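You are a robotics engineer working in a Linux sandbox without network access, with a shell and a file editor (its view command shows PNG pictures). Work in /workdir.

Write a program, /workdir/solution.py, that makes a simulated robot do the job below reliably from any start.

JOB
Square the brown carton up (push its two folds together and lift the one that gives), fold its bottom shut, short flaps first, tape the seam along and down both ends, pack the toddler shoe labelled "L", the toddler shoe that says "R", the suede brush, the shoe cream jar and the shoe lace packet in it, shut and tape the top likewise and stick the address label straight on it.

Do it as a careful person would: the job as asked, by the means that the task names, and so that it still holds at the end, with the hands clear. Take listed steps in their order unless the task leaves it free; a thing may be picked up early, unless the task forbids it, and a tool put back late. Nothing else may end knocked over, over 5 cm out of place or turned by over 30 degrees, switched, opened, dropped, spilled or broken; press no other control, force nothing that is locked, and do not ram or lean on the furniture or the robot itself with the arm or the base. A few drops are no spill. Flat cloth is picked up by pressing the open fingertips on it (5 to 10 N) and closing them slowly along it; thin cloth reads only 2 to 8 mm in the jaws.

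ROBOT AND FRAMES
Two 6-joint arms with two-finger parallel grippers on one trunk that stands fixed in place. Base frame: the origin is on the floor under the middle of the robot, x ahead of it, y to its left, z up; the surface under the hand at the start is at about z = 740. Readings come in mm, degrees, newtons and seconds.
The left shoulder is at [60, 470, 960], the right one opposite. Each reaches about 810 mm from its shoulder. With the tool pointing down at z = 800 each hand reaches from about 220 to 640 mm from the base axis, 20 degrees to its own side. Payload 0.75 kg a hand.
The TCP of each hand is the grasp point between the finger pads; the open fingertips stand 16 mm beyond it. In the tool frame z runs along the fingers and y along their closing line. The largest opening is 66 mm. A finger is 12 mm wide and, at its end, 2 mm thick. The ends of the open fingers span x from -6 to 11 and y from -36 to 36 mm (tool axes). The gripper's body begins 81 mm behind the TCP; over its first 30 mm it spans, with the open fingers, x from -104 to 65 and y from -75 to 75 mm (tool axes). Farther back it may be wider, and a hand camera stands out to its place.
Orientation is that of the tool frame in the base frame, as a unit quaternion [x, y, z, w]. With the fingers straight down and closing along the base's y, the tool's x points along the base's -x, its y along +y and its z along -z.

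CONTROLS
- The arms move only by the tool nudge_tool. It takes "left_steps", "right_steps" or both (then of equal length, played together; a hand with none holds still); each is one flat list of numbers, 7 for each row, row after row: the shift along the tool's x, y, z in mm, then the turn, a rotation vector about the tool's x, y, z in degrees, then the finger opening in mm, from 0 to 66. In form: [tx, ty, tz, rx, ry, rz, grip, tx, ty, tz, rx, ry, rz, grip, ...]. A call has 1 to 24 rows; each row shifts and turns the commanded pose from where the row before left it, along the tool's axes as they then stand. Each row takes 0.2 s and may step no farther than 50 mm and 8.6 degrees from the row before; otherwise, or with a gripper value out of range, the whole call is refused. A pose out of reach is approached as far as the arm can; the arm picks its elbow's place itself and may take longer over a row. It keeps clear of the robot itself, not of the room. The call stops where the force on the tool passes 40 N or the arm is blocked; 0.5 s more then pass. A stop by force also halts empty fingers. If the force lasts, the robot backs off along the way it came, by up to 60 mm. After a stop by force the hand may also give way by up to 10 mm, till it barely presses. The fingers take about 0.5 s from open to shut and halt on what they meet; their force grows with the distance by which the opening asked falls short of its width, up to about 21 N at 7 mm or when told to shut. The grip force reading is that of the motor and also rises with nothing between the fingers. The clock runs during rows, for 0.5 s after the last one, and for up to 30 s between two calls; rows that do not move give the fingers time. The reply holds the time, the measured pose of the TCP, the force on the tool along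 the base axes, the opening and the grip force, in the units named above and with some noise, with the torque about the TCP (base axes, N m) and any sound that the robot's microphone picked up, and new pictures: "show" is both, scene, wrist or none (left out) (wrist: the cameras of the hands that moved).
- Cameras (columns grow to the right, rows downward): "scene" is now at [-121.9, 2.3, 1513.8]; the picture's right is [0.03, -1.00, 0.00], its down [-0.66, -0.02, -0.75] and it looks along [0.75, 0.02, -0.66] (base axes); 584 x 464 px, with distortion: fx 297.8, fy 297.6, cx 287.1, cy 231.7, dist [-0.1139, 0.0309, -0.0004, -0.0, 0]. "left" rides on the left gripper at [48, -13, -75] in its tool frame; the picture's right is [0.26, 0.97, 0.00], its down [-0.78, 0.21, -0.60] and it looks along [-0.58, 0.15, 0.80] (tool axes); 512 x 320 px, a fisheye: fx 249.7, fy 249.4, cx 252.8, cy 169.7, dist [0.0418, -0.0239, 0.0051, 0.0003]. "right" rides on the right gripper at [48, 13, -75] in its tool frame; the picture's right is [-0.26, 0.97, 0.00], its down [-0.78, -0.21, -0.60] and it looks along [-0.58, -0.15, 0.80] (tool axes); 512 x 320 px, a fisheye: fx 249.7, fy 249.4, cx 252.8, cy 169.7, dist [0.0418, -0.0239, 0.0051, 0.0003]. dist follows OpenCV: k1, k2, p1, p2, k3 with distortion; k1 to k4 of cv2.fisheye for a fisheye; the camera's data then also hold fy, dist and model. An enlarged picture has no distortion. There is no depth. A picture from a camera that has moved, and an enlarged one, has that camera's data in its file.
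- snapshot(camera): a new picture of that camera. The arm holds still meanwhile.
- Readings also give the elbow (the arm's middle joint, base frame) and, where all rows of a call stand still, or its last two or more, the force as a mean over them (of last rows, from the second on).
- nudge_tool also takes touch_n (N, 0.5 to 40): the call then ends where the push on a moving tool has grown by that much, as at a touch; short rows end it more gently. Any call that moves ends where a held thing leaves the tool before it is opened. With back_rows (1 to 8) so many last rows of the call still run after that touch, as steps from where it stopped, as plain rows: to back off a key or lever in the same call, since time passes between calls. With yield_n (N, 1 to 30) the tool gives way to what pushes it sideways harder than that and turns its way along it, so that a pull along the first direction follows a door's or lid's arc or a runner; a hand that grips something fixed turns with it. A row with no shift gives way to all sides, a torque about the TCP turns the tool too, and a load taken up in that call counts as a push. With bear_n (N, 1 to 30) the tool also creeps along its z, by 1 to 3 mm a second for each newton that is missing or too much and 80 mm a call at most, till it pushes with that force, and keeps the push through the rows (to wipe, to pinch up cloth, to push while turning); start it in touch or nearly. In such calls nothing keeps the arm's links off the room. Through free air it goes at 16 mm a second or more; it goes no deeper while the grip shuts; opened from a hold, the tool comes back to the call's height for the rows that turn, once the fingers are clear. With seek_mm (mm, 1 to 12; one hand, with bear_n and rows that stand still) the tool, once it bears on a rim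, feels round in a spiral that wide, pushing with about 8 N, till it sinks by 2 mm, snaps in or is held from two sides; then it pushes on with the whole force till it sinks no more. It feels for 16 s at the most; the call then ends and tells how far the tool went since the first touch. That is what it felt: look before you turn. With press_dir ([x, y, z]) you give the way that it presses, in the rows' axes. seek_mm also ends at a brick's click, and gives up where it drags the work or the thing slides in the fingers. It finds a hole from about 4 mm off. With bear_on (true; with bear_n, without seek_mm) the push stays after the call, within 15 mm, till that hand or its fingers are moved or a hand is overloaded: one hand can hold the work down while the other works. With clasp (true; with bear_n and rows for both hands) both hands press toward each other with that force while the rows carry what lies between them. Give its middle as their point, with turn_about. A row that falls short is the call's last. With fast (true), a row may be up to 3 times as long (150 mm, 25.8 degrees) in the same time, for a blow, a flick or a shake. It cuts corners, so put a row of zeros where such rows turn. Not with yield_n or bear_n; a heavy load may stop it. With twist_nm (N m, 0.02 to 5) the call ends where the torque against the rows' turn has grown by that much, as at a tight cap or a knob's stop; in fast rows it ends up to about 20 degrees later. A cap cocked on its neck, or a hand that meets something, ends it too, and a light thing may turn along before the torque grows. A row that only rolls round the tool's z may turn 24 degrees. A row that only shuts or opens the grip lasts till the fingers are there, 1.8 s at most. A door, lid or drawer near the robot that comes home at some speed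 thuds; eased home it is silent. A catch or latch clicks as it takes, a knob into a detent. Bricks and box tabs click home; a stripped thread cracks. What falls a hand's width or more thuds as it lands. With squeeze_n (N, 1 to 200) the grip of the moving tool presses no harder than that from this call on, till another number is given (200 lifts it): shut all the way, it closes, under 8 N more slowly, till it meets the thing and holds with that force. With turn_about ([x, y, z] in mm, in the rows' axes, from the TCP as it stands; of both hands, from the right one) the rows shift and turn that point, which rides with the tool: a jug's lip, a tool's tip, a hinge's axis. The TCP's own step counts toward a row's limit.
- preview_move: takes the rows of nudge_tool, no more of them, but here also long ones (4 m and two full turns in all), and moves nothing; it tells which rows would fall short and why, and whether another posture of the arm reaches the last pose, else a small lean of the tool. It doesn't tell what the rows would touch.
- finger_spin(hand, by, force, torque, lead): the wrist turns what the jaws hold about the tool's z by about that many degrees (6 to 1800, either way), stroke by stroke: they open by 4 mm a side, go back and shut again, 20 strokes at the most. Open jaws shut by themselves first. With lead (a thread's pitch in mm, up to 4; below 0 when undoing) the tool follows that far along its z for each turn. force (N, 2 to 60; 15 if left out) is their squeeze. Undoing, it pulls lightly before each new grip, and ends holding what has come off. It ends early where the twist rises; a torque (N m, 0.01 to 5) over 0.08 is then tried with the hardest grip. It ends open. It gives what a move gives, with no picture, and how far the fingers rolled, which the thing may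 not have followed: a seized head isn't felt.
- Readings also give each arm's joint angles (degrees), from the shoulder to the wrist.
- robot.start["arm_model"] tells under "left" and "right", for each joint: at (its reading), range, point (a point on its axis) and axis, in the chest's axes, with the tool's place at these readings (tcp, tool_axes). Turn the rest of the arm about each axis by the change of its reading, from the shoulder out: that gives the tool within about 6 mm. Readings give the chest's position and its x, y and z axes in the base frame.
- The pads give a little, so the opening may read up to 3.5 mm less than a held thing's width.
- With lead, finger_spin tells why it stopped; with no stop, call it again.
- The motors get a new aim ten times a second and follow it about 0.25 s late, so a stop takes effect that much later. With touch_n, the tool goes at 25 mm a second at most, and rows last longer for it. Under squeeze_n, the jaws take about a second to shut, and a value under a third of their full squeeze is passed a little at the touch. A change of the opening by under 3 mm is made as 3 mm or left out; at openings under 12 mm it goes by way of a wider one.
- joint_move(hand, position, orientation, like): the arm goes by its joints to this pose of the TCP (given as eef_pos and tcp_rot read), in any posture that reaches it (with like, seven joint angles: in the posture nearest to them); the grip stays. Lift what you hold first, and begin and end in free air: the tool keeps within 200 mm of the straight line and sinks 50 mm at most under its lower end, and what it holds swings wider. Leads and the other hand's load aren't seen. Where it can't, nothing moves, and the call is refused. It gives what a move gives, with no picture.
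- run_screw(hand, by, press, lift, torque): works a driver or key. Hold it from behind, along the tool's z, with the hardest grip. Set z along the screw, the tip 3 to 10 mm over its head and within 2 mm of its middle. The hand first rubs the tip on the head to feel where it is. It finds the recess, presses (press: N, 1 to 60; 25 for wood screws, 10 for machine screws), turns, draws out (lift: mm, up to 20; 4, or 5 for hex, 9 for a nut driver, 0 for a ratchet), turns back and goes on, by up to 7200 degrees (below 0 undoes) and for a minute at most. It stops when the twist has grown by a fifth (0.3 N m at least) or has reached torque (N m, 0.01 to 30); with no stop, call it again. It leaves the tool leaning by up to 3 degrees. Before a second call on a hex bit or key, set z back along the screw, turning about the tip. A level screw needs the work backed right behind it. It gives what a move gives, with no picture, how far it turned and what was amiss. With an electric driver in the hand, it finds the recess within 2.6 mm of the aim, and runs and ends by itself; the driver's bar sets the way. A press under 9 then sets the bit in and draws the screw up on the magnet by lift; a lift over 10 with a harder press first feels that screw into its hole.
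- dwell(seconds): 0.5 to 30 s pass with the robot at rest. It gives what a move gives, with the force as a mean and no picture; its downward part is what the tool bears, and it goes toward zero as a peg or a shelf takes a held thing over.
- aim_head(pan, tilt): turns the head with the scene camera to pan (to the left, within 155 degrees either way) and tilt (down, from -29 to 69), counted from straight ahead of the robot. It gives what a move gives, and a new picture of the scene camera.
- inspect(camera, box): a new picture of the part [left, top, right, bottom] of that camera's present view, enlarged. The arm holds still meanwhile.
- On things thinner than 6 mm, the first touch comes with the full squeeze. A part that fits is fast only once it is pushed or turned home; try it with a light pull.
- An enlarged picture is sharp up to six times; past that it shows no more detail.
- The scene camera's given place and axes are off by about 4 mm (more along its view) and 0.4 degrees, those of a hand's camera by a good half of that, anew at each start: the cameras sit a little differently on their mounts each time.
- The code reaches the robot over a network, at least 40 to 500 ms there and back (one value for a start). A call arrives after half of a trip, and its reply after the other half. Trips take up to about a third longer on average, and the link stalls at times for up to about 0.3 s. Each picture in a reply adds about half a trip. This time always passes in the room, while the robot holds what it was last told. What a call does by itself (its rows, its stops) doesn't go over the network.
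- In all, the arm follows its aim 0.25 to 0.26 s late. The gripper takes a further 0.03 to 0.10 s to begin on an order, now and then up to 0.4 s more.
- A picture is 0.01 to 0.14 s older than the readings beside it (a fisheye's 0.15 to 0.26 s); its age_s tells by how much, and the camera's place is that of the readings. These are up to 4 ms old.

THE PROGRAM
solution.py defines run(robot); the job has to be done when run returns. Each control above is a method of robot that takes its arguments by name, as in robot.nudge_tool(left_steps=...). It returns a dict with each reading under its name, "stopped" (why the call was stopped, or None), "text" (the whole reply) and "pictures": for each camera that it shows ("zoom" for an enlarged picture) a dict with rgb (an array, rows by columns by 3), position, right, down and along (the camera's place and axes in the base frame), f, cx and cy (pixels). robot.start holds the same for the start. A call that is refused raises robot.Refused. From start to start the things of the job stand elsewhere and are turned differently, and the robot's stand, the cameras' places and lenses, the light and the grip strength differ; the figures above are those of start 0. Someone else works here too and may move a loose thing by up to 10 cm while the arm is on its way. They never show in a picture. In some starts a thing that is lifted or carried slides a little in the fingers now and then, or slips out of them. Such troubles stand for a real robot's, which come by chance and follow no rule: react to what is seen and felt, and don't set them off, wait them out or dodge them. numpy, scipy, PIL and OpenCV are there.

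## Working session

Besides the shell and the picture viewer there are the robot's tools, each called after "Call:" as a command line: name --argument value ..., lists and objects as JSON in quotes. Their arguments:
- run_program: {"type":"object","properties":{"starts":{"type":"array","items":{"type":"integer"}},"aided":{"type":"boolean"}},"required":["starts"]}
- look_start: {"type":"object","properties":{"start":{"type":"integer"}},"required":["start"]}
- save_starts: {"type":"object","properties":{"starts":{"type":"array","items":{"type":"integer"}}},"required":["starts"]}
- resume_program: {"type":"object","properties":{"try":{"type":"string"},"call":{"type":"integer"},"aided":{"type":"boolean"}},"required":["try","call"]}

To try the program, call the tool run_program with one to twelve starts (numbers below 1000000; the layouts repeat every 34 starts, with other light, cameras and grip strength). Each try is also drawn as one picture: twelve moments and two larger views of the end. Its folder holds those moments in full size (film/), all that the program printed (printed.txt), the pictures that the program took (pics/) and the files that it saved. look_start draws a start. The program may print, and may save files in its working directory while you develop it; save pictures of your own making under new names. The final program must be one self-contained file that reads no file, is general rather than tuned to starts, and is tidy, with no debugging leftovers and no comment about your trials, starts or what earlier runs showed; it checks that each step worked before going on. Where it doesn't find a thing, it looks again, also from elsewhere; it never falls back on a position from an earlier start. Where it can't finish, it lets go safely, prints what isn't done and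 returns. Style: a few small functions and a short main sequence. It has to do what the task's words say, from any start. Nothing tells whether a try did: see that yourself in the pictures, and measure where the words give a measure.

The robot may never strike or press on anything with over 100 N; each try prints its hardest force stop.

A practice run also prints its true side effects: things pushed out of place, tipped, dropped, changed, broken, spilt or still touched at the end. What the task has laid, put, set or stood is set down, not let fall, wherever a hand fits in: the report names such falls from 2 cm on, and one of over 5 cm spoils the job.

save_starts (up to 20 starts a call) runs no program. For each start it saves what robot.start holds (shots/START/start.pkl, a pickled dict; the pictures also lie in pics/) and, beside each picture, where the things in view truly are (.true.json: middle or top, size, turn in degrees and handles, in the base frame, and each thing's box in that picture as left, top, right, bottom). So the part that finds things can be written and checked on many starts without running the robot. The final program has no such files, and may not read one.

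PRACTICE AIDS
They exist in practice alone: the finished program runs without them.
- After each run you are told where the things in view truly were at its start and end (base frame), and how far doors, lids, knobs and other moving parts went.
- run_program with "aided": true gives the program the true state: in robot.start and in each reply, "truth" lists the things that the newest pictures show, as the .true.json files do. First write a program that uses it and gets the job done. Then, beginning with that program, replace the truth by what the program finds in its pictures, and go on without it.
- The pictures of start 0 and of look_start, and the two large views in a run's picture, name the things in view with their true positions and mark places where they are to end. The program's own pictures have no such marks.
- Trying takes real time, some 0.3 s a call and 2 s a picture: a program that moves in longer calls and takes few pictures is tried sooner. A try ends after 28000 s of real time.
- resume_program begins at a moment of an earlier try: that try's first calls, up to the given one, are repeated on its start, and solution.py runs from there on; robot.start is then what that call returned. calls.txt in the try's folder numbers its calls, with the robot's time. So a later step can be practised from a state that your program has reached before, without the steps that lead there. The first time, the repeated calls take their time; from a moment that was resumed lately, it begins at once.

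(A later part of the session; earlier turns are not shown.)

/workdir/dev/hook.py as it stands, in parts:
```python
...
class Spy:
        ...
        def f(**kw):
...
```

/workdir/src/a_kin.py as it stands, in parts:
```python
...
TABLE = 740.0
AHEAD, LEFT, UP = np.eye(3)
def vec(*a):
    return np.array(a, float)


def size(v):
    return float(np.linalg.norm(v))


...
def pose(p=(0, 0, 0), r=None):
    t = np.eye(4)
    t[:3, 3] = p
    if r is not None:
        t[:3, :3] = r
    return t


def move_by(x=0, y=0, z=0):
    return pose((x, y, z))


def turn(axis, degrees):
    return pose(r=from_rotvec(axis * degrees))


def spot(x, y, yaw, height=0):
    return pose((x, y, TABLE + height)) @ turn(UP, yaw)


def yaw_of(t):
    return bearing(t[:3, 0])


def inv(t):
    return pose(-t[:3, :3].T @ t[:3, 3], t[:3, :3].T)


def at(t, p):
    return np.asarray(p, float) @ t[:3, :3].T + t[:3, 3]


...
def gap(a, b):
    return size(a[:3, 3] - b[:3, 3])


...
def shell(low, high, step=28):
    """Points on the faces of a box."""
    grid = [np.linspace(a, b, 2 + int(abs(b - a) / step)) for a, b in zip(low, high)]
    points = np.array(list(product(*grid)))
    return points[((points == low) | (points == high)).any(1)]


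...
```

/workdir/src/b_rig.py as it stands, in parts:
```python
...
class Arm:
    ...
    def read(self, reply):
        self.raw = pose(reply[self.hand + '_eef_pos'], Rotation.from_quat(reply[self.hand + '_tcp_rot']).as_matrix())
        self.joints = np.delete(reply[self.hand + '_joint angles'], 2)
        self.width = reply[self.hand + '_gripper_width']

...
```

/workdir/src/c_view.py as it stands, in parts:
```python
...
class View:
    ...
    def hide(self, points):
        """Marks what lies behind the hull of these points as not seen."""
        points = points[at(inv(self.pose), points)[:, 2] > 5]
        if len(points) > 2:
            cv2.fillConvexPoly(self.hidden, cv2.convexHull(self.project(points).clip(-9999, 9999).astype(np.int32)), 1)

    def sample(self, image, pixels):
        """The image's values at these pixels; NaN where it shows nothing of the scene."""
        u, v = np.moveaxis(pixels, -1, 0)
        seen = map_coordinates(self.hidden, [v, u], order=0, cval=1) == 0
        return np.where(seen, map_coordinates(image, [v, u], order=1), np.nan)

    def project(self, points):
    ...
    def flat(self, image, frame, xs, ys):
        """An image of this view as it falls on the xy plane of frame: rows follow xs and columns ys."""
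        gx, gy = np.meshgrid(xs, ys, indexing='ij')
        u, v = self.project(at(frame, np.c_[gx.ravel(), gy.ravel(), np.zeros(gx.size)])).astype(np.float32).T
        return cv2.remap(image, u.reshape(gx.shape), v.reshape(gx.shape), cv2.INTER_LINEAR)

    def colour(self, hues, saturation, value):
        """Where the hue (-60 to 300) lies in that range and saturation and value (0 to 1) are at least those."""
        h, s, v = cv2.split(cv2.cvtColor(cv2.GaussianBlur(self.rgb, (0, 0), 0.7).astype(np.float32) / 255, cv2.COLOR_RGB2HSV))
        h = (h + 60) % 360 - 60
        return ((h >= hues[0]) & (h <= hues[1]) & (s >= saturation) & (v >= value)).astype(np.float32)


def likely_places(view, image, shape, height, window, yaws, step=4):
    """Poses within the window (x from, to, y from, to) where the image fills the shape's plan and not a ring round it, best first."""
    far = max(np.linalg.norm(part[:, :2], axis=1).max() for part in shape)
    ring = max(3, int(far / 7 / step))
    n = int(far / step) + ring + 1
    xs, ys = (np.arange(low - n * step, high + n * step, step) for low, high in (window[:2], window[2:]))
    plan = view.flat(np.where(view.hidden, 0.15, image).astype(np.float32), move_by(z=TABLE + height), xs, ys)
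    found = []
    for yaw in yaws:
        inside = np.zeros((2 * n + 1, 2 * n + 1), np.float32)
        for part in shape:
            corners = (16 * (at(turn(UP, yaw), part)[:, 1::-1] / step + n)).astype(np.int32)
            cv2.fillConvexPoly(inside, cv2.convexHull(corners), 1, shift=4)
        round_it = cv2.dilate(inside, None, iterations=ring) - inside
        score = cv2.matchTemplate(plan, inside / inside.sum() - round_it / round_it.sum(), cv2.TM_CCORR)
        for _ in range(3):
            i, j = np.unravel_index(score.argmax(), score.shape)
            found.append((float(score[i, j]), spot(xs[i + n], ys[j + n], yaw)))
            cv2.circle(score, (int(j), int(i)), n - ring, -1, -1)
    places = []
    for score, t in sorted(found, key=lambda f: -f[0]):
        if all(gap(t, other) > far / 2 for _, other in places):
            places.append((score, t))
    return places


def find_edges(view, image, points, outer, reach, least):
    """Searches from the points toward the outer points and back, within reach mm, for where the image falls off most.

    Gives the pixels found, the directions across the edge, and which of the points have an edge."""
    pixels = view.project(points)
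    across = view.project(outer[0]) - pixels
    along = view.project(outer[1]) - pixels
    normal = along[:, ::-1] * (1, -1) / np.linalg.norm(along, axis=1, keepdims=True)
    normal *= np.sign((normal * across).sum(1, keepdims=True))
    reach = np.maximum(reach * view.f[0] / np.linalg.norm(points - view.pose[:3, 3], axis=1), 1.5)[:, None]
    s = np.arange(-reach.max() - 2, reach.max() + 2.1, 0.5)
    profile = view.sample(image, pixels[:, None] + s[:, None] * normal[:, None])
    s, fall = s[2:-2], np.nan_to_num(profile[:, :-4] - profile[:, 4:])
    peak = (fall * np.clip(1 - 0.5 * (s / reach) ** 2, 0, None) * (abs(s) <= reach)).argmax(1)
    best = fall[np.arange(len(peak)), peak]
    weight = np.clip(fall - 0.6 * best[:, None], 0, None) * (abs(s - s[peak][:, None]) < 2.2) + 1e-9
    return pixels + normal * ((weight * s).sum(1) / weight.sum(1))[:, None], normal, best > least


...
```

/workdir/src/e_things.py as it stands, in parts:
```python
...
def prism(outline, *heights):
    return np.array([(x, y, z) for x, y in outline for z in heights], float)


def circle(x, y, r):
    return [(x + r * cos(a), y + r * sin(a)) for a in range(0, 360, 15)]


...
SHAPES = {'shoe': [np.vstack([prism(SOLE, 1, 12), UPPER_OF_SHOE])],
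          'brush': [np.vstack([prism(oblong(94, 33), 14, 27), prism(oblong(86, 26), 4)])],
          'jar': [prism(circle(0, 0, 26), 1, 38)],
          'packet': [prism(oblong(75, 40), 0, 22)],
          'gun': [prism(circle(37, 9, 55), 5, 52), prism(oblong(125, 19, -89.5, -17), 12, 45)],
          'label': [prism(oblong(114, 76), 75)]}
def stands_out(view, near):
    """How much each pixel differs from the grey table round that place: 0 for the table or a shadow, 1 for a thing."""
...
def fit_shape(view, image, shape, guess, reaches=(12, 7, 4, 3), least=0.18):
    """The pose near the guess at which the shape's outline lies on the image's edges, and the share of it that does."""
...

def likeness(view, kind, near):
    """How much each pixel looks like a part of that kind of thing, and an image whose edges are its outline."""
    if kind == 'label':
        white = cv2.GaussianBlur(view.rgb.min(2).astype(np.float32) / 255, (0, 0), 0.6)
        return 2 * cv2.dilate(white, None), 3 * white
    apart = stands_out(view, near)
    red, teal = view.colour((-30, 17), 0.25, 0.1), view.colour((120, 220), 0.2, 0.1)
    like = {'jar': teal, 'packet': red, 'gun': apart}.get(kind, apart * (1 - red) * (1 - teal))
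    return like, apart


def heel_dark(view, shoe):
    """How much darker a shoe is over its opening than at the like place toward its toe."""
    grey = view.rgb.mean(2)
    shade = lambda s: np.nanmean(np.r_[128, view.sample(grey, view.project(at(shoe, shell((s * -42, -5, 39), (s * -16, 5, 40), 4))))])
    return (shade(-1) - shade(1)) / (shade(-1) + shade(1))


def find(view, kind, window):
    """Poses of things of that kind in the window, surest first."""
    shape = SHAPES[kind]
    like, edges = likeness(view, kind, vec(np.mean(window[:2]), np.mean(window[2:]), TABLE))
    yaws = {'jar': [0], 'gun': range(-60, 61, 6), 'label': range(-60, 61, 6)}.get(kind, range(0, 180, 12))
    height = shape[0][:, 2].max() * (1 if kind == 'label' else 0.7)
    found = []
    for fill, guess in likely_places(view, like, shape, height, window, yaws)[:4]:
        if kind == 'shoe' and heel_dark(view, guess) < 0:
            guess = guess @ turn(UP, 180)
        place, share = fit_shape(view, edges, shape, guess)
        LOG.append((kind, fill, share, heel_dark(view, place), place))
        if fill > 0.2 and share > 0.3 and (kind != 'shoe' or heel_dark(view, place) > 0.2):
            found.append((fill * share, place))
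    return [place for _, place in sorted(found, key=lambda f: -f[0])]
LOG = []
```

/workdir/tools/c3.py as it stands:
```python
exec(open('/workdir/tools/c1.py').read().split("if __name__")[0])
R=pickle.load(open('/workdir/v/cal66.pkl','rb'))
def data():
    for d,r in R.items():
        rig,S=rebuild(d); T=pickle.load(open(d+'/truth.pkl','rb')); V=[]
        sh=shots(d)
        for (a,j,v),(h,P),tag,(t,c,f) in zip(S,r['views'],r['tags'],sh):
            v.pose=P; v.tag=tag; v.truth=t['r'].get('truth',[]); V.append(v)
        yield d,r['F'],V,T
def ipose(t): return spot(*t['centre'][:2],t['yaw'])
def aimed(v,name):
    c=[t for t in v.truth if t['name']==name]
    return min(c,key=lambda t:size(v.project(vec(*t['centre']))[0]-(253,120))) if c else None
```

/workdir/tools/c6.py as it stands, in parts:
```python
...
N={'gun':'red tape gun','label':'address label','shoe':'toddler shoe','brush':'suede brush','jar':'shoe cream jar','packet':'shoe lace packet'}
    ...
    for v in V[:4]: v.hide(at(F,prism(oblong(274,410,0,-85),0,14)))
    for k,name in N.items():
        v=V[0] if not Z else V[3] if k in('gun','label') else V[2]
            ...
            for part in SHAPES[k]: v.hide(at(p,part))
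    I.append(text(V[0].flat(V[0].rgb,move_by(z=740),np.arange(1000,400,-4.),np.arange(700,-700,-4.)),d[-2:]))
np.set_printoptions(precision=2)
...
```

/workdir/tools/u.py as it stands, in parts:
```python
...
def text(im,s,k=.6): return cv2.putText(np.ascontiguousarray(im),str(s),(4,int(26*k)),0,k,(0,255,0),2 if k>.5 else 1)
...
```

View /workdir/v/c.png

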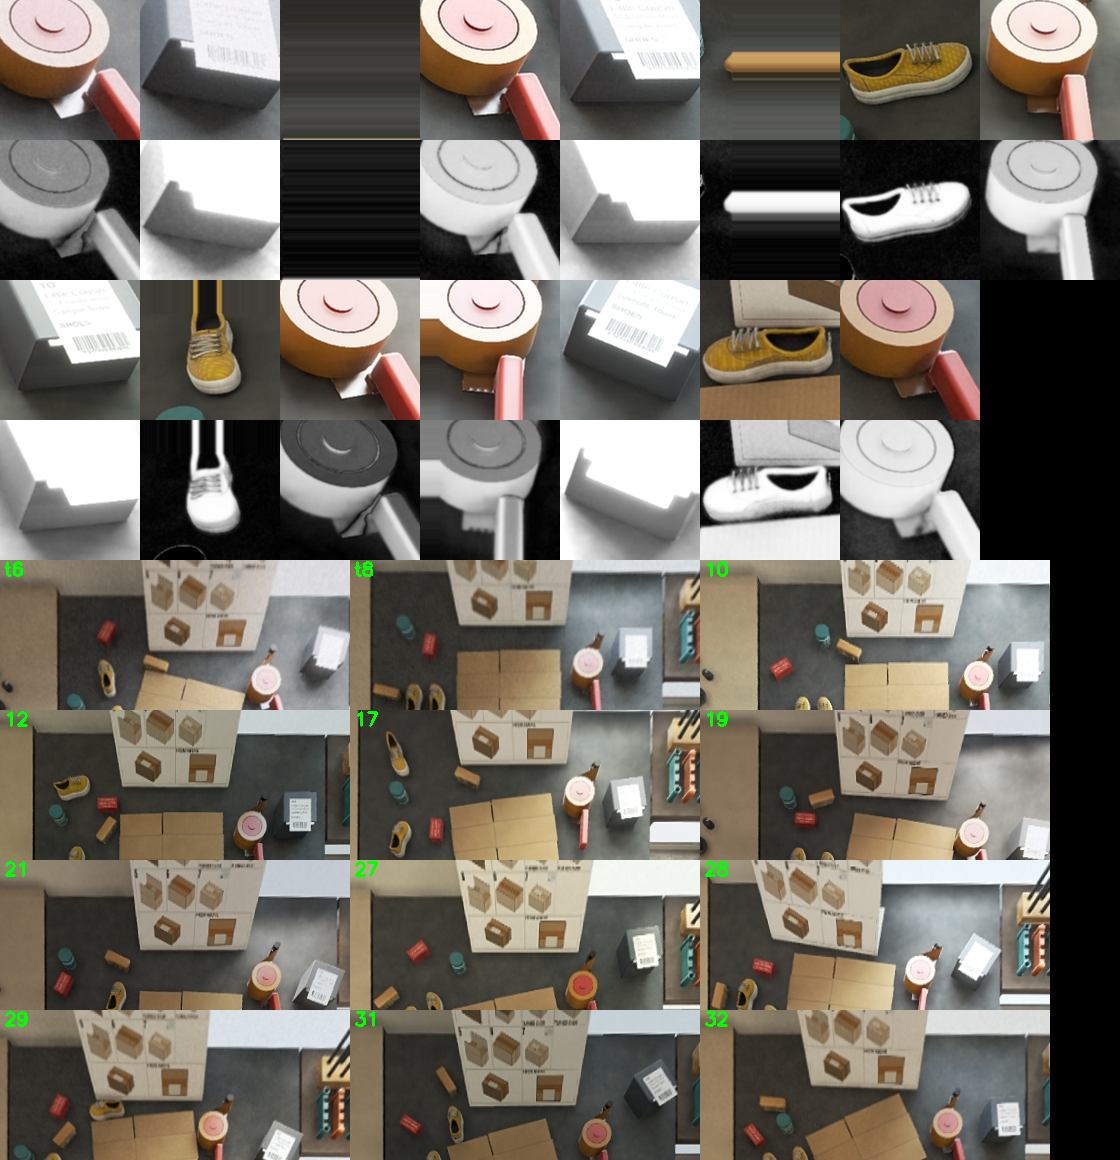

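```bash
cd /workdir && python3 - <<'E'
p='src/c_view.py'; s=open(p).read()
a=s.index("def likely_places"); b=s.index("def find_edges")
s=s[:a]+'''def likely_places(view, image, shape, window, yaws, step=4):
    """Poses within the window (x from, to, y from, to) where the image fills the shape's outline and not a ring round it, best first."""
    body = np.vstack(shape)
    level = move_by(z=TABLE + (body[:, 2].min() + body[:, 2].max()) / 2)
    eye = at(inv(level), view.pose[:3, 3]) - (np.mean(window[:2]), np.mean(window[2:]), 0)
    far = np.linalg.norm(body[:, :2], axis=1).max()
    ring = max(3, int(far / 7 / step))
    n = int((far + np.ptp(body[:, 2])) / step) + ring
    xs, ys = (np.arange(low - n * step, high + n * step, step) for low, high in (window[:2], window[2:]))
    plan = view.flat(np.where(view.hidden, 0, image - 0.2).astype(np.float32), level, xs, ys)
    found = []
    for yaw in yaws:
        inside = np.zeros((2 * n + 1, 2 * n + 1), np.float32)
        for part in shape:
            rays = at(inv(level) @ spot(0, 0, yaw), part) - eye
            shadow = eye - rays * eye[2] / rays[:, 2:]
            cv2.fillConvexPoly(inside, cv2.convexHull((16 * (shadow[:, 1::-1] / step + n)).astype(np.int32)), 1, shift=4)
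        round_it = cv2.dilate(inside, None, iterations=ring) - inside
        score = cv2.matchTemplate(plan, inside / inside.sum() - round_it / round_it.sum(), cv2.TM_CCORR)
        for _ in range(4):
            i, j = np.unravel_index(score.argmax(), score.shape)
            found.append((float(score[i, j]), spot(xs[i + n], ys[j + n], yaw)))
            cv2.circle(score, (int(j), int(i)), int(far / step), -1, -1)
    places = []
    for score, t in sorted(found, key=lambda f: -f[0]):
        if all(gap(t, other) > 0.7 * far for _, other in places):
            places.append((score, t))
    return places


'''+s[b:]
open(p,'w').write(s)
p='src/e_things.py'; s=open(p).read()
s=s[:s.index("def likeness")]+'''def likeness(view, kind, near):
    """How much each pixel looks like a part of that kind of thing, and an image whose edges are its outline."""
    if kind == 'label':
        white, scale = cv2.GaussianBlur(view.rgb.min(2).astype(np.float32) / 255, (0, 0), 0.6), view.f[0] / size(near - view.pose[:3, 3])
        plain = cv2.morphologyEx(white, cv2.MORPH_CLOSE, np.ones((1 + 2 * int(4 * scale),) * 2))
        return np.tanh((plain - cv2.GaussianBlur(plain, (0, 0), 14 * scale)) / 0.03) * np.clip(2 * plain, 0, 1), 5 * plain
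    apart = stands_out(view, near)
    red, teal = view.colour((-30, 17), 0.25, 0.1), view.colour((120, 220), 0.2, 0.1)
    if kind == 'gun':
        return np.maximum(view.colour((-30, 45), 0.25, 0.2), 0.6 * apart), apart + view.rgb[..., 0] / 255
    return {'jar': teal, 'packet': red}.get(kind, apart * (1 - red) * (1 - teal)), apart


def heel_dark(view, shoe):
    """How much darker a shoe is over its opening than at the like place toward its toe."""
    grey = view.rgb.mean(2)
    shade = lambda s: np.nanmean(np.r_[128, view.sample(grey, view.project(at(shoe, shell((s * -42, -5, 39), (s * -16, 5, 40), 4))))])
    return (shade(-1) - shade(1)) / (shade(-1) + shade(1))


def find(view, kind, window):
    """The poses of things of that kind in the window, the surest first."""
    like, edges = likeness(view, kind, vec(np.mean(window[:2]), np.mean(window[2:]), TABLE))
    yaws = {'jar': [0], 'gun': range(-48, 49, 6), 'label': range(-60, 61, 6)}.get(kind, range(0, 360 if kind == 'shoe' else 180, 12))
    found = []
    for fill, guess in likely_places(view, like, SHAPES[kind], window, yaws)[:5]:
        guesses = [guess, guess @ turn(UP, 180)] if kind == 'shoe' else [guess]
        fits = [fit_shape(view, edges, SHAPES[kind], g) for g in guesses]
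        place, share = max(fits, key=lambda f: heel_dark(view, f[0]))
        sure = fill * share * (np.clip(2 * heel_dark(view, place), 0, 1) if kind == 'shoe' else 1)
        LOG.append((kind, fill, share, sure, place))
        if sure > SURE[kind]:
            found.append((sure, place))
    return [place for _, place in sorted(found, key=lambda f: -f[0])]


def find_placard(view):
    """The foot of the leaflet that stands at the back of the table."""
    foot = [prism([(0, -215), (0, 215), (130, 250), (130, -250)], 0)]
    return likely_places(view, stands_out(view, vec(600, 0, TABLE)), foot, (560, 860, -200, 260), range(-20, 21, 2), 5)[0][1]
LOG = []
SURE = dict.fromkeys(SHAPES, 0.1)
'''
open(p,'w').write(s)
p='tools/c6.py'; s=open(p).read()
s=s.replace("    for k,name in N.items():","    B=find_placard(V[0]); print(d[-7:],'placard',B[:2,3],round(yaw_of(B)),end='; ')\n    for v in V[:4]: v.hide(at(B,shell((10,-205,10),(60,205,290),300)))\n    for k,name in N.items():")
s=s.replace("    I.append(text(V[0].flat(V[0].rgb,","    im=V[0].rgb.copy(); im[V[0].hidden>0]//=2\n    I.append(text(V[0].flat(im,")
open(p,'w').write(s)
E
python3 tools/c6.py | cut -c1-250;  python3 tools/c6.py z | sed 's/_*start[0-9]* placard[^;]*;//g' | cut -c1-200
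```

```text
_start6 placard [ 645. -105.] 0; _start6 label [ 557. -560.] (array([46.8, -5.9]), 89) [('0.88 0.50', 47), ('0.71 0.23', 15), ('0.51 0.32', 127), ('0.51 0.05', 166), ('0.50 0.57', 302)]
_start6 shoe [336. 232.] (array([12.7,  4.7]), -4) [('0.61 0.59', 187), ('0.61 0.81', 13), ('0.46 0.49', 276), ('0.35 0.30', 312), ('0.31 0.34', 68)]
_start6 shoe [511. 263.] (array([9.2, 6. ]), -1) [('0.61 0.59', 10), ('0.61 0.81', 164), ('0.46 0.49', 204), ('0.35 0.30', 376), ('0.31 0.34', 109)]
_start8 placard [745.  45.] 0; _start8 label [ 561. -400.] (array([  91.2, -219.7]), 1) [('0.73 0.29', 9), ('0.59 0.32', 173), ('0.56 0.68', 237), ('0.53 0.18', 52), ('0.43 0.23', 230)]
_start8 shoe [421. 435.] (array([10.3,  3.8]), -2) [('0.61 0.65', 84), ('0.57 0.58', 11), ('0.40 0.42', 106), ('0.30 0.32', 55), ('0.30 0.30', 249)]
start10 placard [700. -95.] 0; start10 shoe [371. 285.] (array([9.8, 4.7]), -3) [('0.62 0.79', 86), ('0.59 0.72', 10), ('0.52 0.25', 325), ('0.31 0.33', 57), ('0.30 0.25', 273)]
start10 packet [554. 365.] (array([1.2, 4.4]), -170) [('0.79 0.50', 4), ('0.29 0.21', 24), ('0.24 0.17', 35), ('0.23 0.19', 17), ('0.19 0.38', 28)]
start12 placard [700.   5.] 0; start12 shoe [371. 385.] (array([11.3,  4.1]), -3) [('0.62 0.55', 309), ('0.58 0.73', 12), ('0.49 0.23', 197), ('0.34 0.31', 226), ('0.34 0.24', 269)]
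start12 shoe [669. 396.] (array([-286.7,   -6.9]), 68) [('0.62 0.55', 12), ('0.58 0.73', 286), ('0.49 0.23', 184), ('0.34 0.31', 430), ('0.34 0.24', 478)]
start17 placard [790.  45.] 0; start17 label [ 565. -377.] (array([ 25.1, -15.5]), 0) [('0.74 0.48', 29), ('0.71 0.36', 143), ('0.66 0.23', 17), ('0.51 0.57', 299), ('0.47 0.09', 153)]
start17 shoe [471. 487.] (array([11.5,  5.6]), -3) [('0.61 0.53', 12), ('0.55 0.71', 330), ('0.54 0.26', 363), ('0.35 0.45', 341), ('0.31 0.31', 271)]
start17 shoe [789. 499.] (array([12.1,  6.1]), 0) [('0.61 0.53', 306), ('0.55 0.71', 13), ('0.54 0.26', 268), ('0.35 0.45', 25), ('0.31 0.31', 47)]
start19 placard [655. -85.] -4; start19 label [ 414. -578.] (array([298. , -14.3]), 8) [('0.64 0.32', 179), ('0.60 0.23', 12), ('0.59 0.41', 44), ('0.55 0.50', 298), ('0.43 0.33', 351)]
start19 shoe [366. 306.] (array([12.6,  2.1]), -4) [('0.66 0.63', 113), ('0.61 0.68', 12), ('0.53 0.37', 288), ('0.33 0.32', 202), ('0.33 0.29', 252)]
start21 placard [645. -75.] 0; start27 placard [635.   0.] 0; start27 shoe [334. 442.] (array([10.6,  3.8]), -3) [('0.60 0.74', 106), ('0.58 0.48', 11), ('0.49 0.32', 158), ('0.32 0.31', 204), ('0.26 0.24', 79)]
start27 packet [618. 419.] (array([1.4, 2.5]), 9) [('0.80 0.55', 2), ('0.30 0.19', 22), ('0.28 0.31', 25), ('0.26 0.40', 26), ('0.17 0.26', 25)]
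start28 placard [660. 215.] -8; start28 label [ 524. -363.] (array([ 39.1, -22.4]), 90) [('1.03 0.50', 45), ('0.69 0.36', 22), ('0.60 0.43', 164), ('0.56 0.66', 277), ('0.52 0.39', 189)]
start28 shoe [440. 502.] (array([10.9,  6.1]), -5) [('0.62 0.69', 136), ('0.57 0.58', 12), ('0.51 0.14', 108), ('0.26 0.25', 69), ('0.22 0.14', 57)]
start29 placard [650. 110.] -2; start29 shoe [586. 264.] (array([-230.1,  223.9]), -107) [('0.62 0.56', 321), ('0.53 0.29', 186), ('0.45 0.35', 12), ('0.31 0.21', 272), ('0.27 0.23', 42)]
start31 placard [620.   5.] 0; start31 shoe [528. 272.] (array([12.1,  4.5]), 3) [('0.61 0.34', 200), ('0.61 0.79', 186), ('0.56 0.80', 12), ('0.34 0.25', 447), ('0.30 0.29', 149)]
start32 placard [695.  50.] -2; start32 shoe [350. 399.] (array([10.3,  7.4]), -4) [('0.64 0.71', 104), ('0.60 0.75', 12), ('0.57 0.24', 279), ('0.32 0.32', 250), ('0.29 0.26', 65)]
('brush', False) 46 [0.22 0.13 0.04] [0.29 0.48 0.15] [0.5  0.78 0.27]
('brush', True) 14 [0.26 0.45 0.12] [0.65 0.87 0.58] [0.71 1.   0.71]
('gun', False) 48 [0.06 0.04 0.  ] [0.17 0.14 0.02] [0.43 0.28 0.09]
('gun', True) 12 [0.4  0.63 0.32] [0.6  0.82 0.51] [0.83 0.89 0.66]
('jar', False) 11 [0.42 0.19 0.09] [0.46 0.36 0.15] [0.55 0.5  0.27]
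('jar', True) 37 [0.16 0.06 0.01] [0.32 1.   0.32] [0.78 1.   0.78]
('label', False) 49 [0.25 0.05 0.02] [0.5  0.38 0.19] [1.03 0.74 0.51]
('label', True) 11 [0.6  0.23 0.14] [0.88 0.79 0.87] [1.25 0.98 1.16]
('packet', False) 41 [0.14 0.04 0.01] [0.26 0.26 0.05] [0.43 0.81 0.13]
('packet', True) 19 [0.17 0.1  0.03] [0.68 0.5  0.33] [0.86 0.74 0.62]
('shoe', False) 36 [0.22 0.14 0.  ] [0.33 0.29 0.01] [0.61 0.49 0.14]
('shoe', True) 24 [0.45 0.35 0.  ] [0.61 0.69 0.41] [0.66 0.81 0.49]
 _start6 label [ 557. -560.] (array([43.7, -7.3]), 87) [('0.85 0.46', 44), ('0.64 0.29', 22), ('0.55 0.00', 165), ('0.49 0.54', 302), ('0.47 0.02', 212)]
_start6 brush [564.  72.] (array([242.9, 410.7]), -71) [('0.34 0.34', 478), ('0.33 0.00', 594), ('0.33 0.14', 515), ('0.30 0.00', 571), ('0.29 0.45', 477)]
  start10 brush [623. 100.] (array([219. , 380.5]), -63) [('0.32 0.32', 489), ('0.32 0.11', 528), ('0.31 0.44', 439), ('0.30 0.00', 598), ('0.29 0.06', 592)]
 start12 shoe [371. 385.] (array([9.8, 2.4]), -2) [('0.63 0.70', 306), ('0.55 0.70', 10), ('0.48 0.10', 185), ('0.44 0.31', 215), ('0.33 0.28', 479)]
 start17 gun [ 587. -212.] (array([-24.5,   3.6]), 1) [('0.47 0.51', 24), ('0.27 0.28', 179), ('0.27 0.20', 411), ('0.18 0.14', 319), ('0.15 0.09', 434)]
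start17 label [ 565. -377.] (array([37.9,  7.3]), -90) [('0.71 0.27', 16), ('0.69 0.32', 147), ('0.61 0.70', 38), ('0.54 0.07', 168), ('0.50 0.42', 168)]
    start28 gun [ 474. -173.] (array([-20.7,   5.9]), 2) [('0.39 0.54', 21), ('0.33 0.23', 484), ('0.24 0.23', 218), ('0.18 0.14', 440), ('0.11 0.12', 165)]
   ('brush', False) 50 [0.23 0.   0.  ] [0.32 0.31 0.1 ] [0.42 0.7  0.22]
('brush', True) 10 [0.68 0.64 0.46] [0.73 0.67 0.48] [0.79 0.87 0.68]
('gun', False) 49 [0.06 0.03 0.  ] [0.17 0.14 0.02] [0.47 0.54 0.24]
('gun', True) 10 [0.38 0.84 0.34] [0.55 0.89 0.5 ] [0.8  0.93 0.72]
('jar', False) 16 [0.17 0.06 0.01] [0.45 0.47 0.22] [0.52 0.64 0.33]
('jar', True) 32 [0.15 0.11 0.02] [0.34 0.89 0.3 ] [0.82 1.   0.78]
('label', False) 49 [0.28 0.   0.  ] [0.49 0.32 0.17] [0.93 0.77 0.65]
('label', True) 11 [0.64 0.27 0.19] [0.93 0.95 0.92] [1.3  1.   1.26]
('packet', False) 41 [0.14 0.   0.  ] [0.23 0.29 0.06] [0.36 0.42 0.15]
('packet', True) 19 [0.32 0.4  0.13] [0.88 1.   0.88] [0.93 1.   0.93]
('shoe', False) 36 [0.19 0.   0.  ] [0.33 0.19 0.  ] [0.54 0.42 0.06]
('shoe', True) 24 [0.42 0.45 0.13] [0.56 0.7  0.39] [0.63 0.83 0.46]
```

```bash
cd /workdir && ls && wc -l src/*.py dev/*.py tools/*.py
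```

```text
P
dev
pics
runs
shots
solution.py
src
start0
tools
v
   208 src/a_kin.py
   204 src/b_rig.py
   114 src/c_view.py
    69 src/d_cal.py
   107 src/e_things.py
   206 dev/base.py
    24 dev/c12.py
    42 dev/e1.py
    23 dev/e10.py
    22 dev/e11.py
    15 dev/e12.py
     8 dev/e13.py
    10 dev/e14.py
    22 dev/e15.py
    21 dev/e16.py
    15 dev/e2.py
    24 dev/e3.py
    16 dev/e4.py
    26 dev/e5.py
     8 dev/e6.py
    17 dev/e7.py
    18 dev/e8.py
    10 dev/e9.py
    87 dev/hook.py
    31 dev/j1.py
    50 dev/j2.py
    35 dev/j3.py
    21 dev/j4.py
    33 dev/j5.py
     4 dev/j6.py
     4 dev/j7.py
    35 dev/j8.py
     5 dev/k1.py
    14 dev/k2.py
   187 dev/kin.py
    23 dev/m.py
   187 dev/p1.py
   129 dev/p2.py
    30 dev/s1.py
    15 dev/x1.py
    20 dev/x2.py
     4 dev/x3.py
    16 tools/b.py
    34 tools/c1.py
    22 tools/c2.py
    13 tools/c3.py
    18 tools/c4.py
    38 tools/c5.py
    28 tools/c6.py
    58 tools/cal1.py
    68 tools/cal2.py
    70 tools/cal3.py
    21 tools/cal4.py
    49 tools/col.py
    28 tools/colstat.py
     9 tools/crop.py
    62 tools/dry.py
    38 tools/dry2.py
    14 tools/lay.py
    11 tools/mk.py
    16 tools/mont.py
    33 tools/stiff.py
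    25 tools/t.py
     6 tools/tr.py
    32 tools/u.py
  2852 total
```

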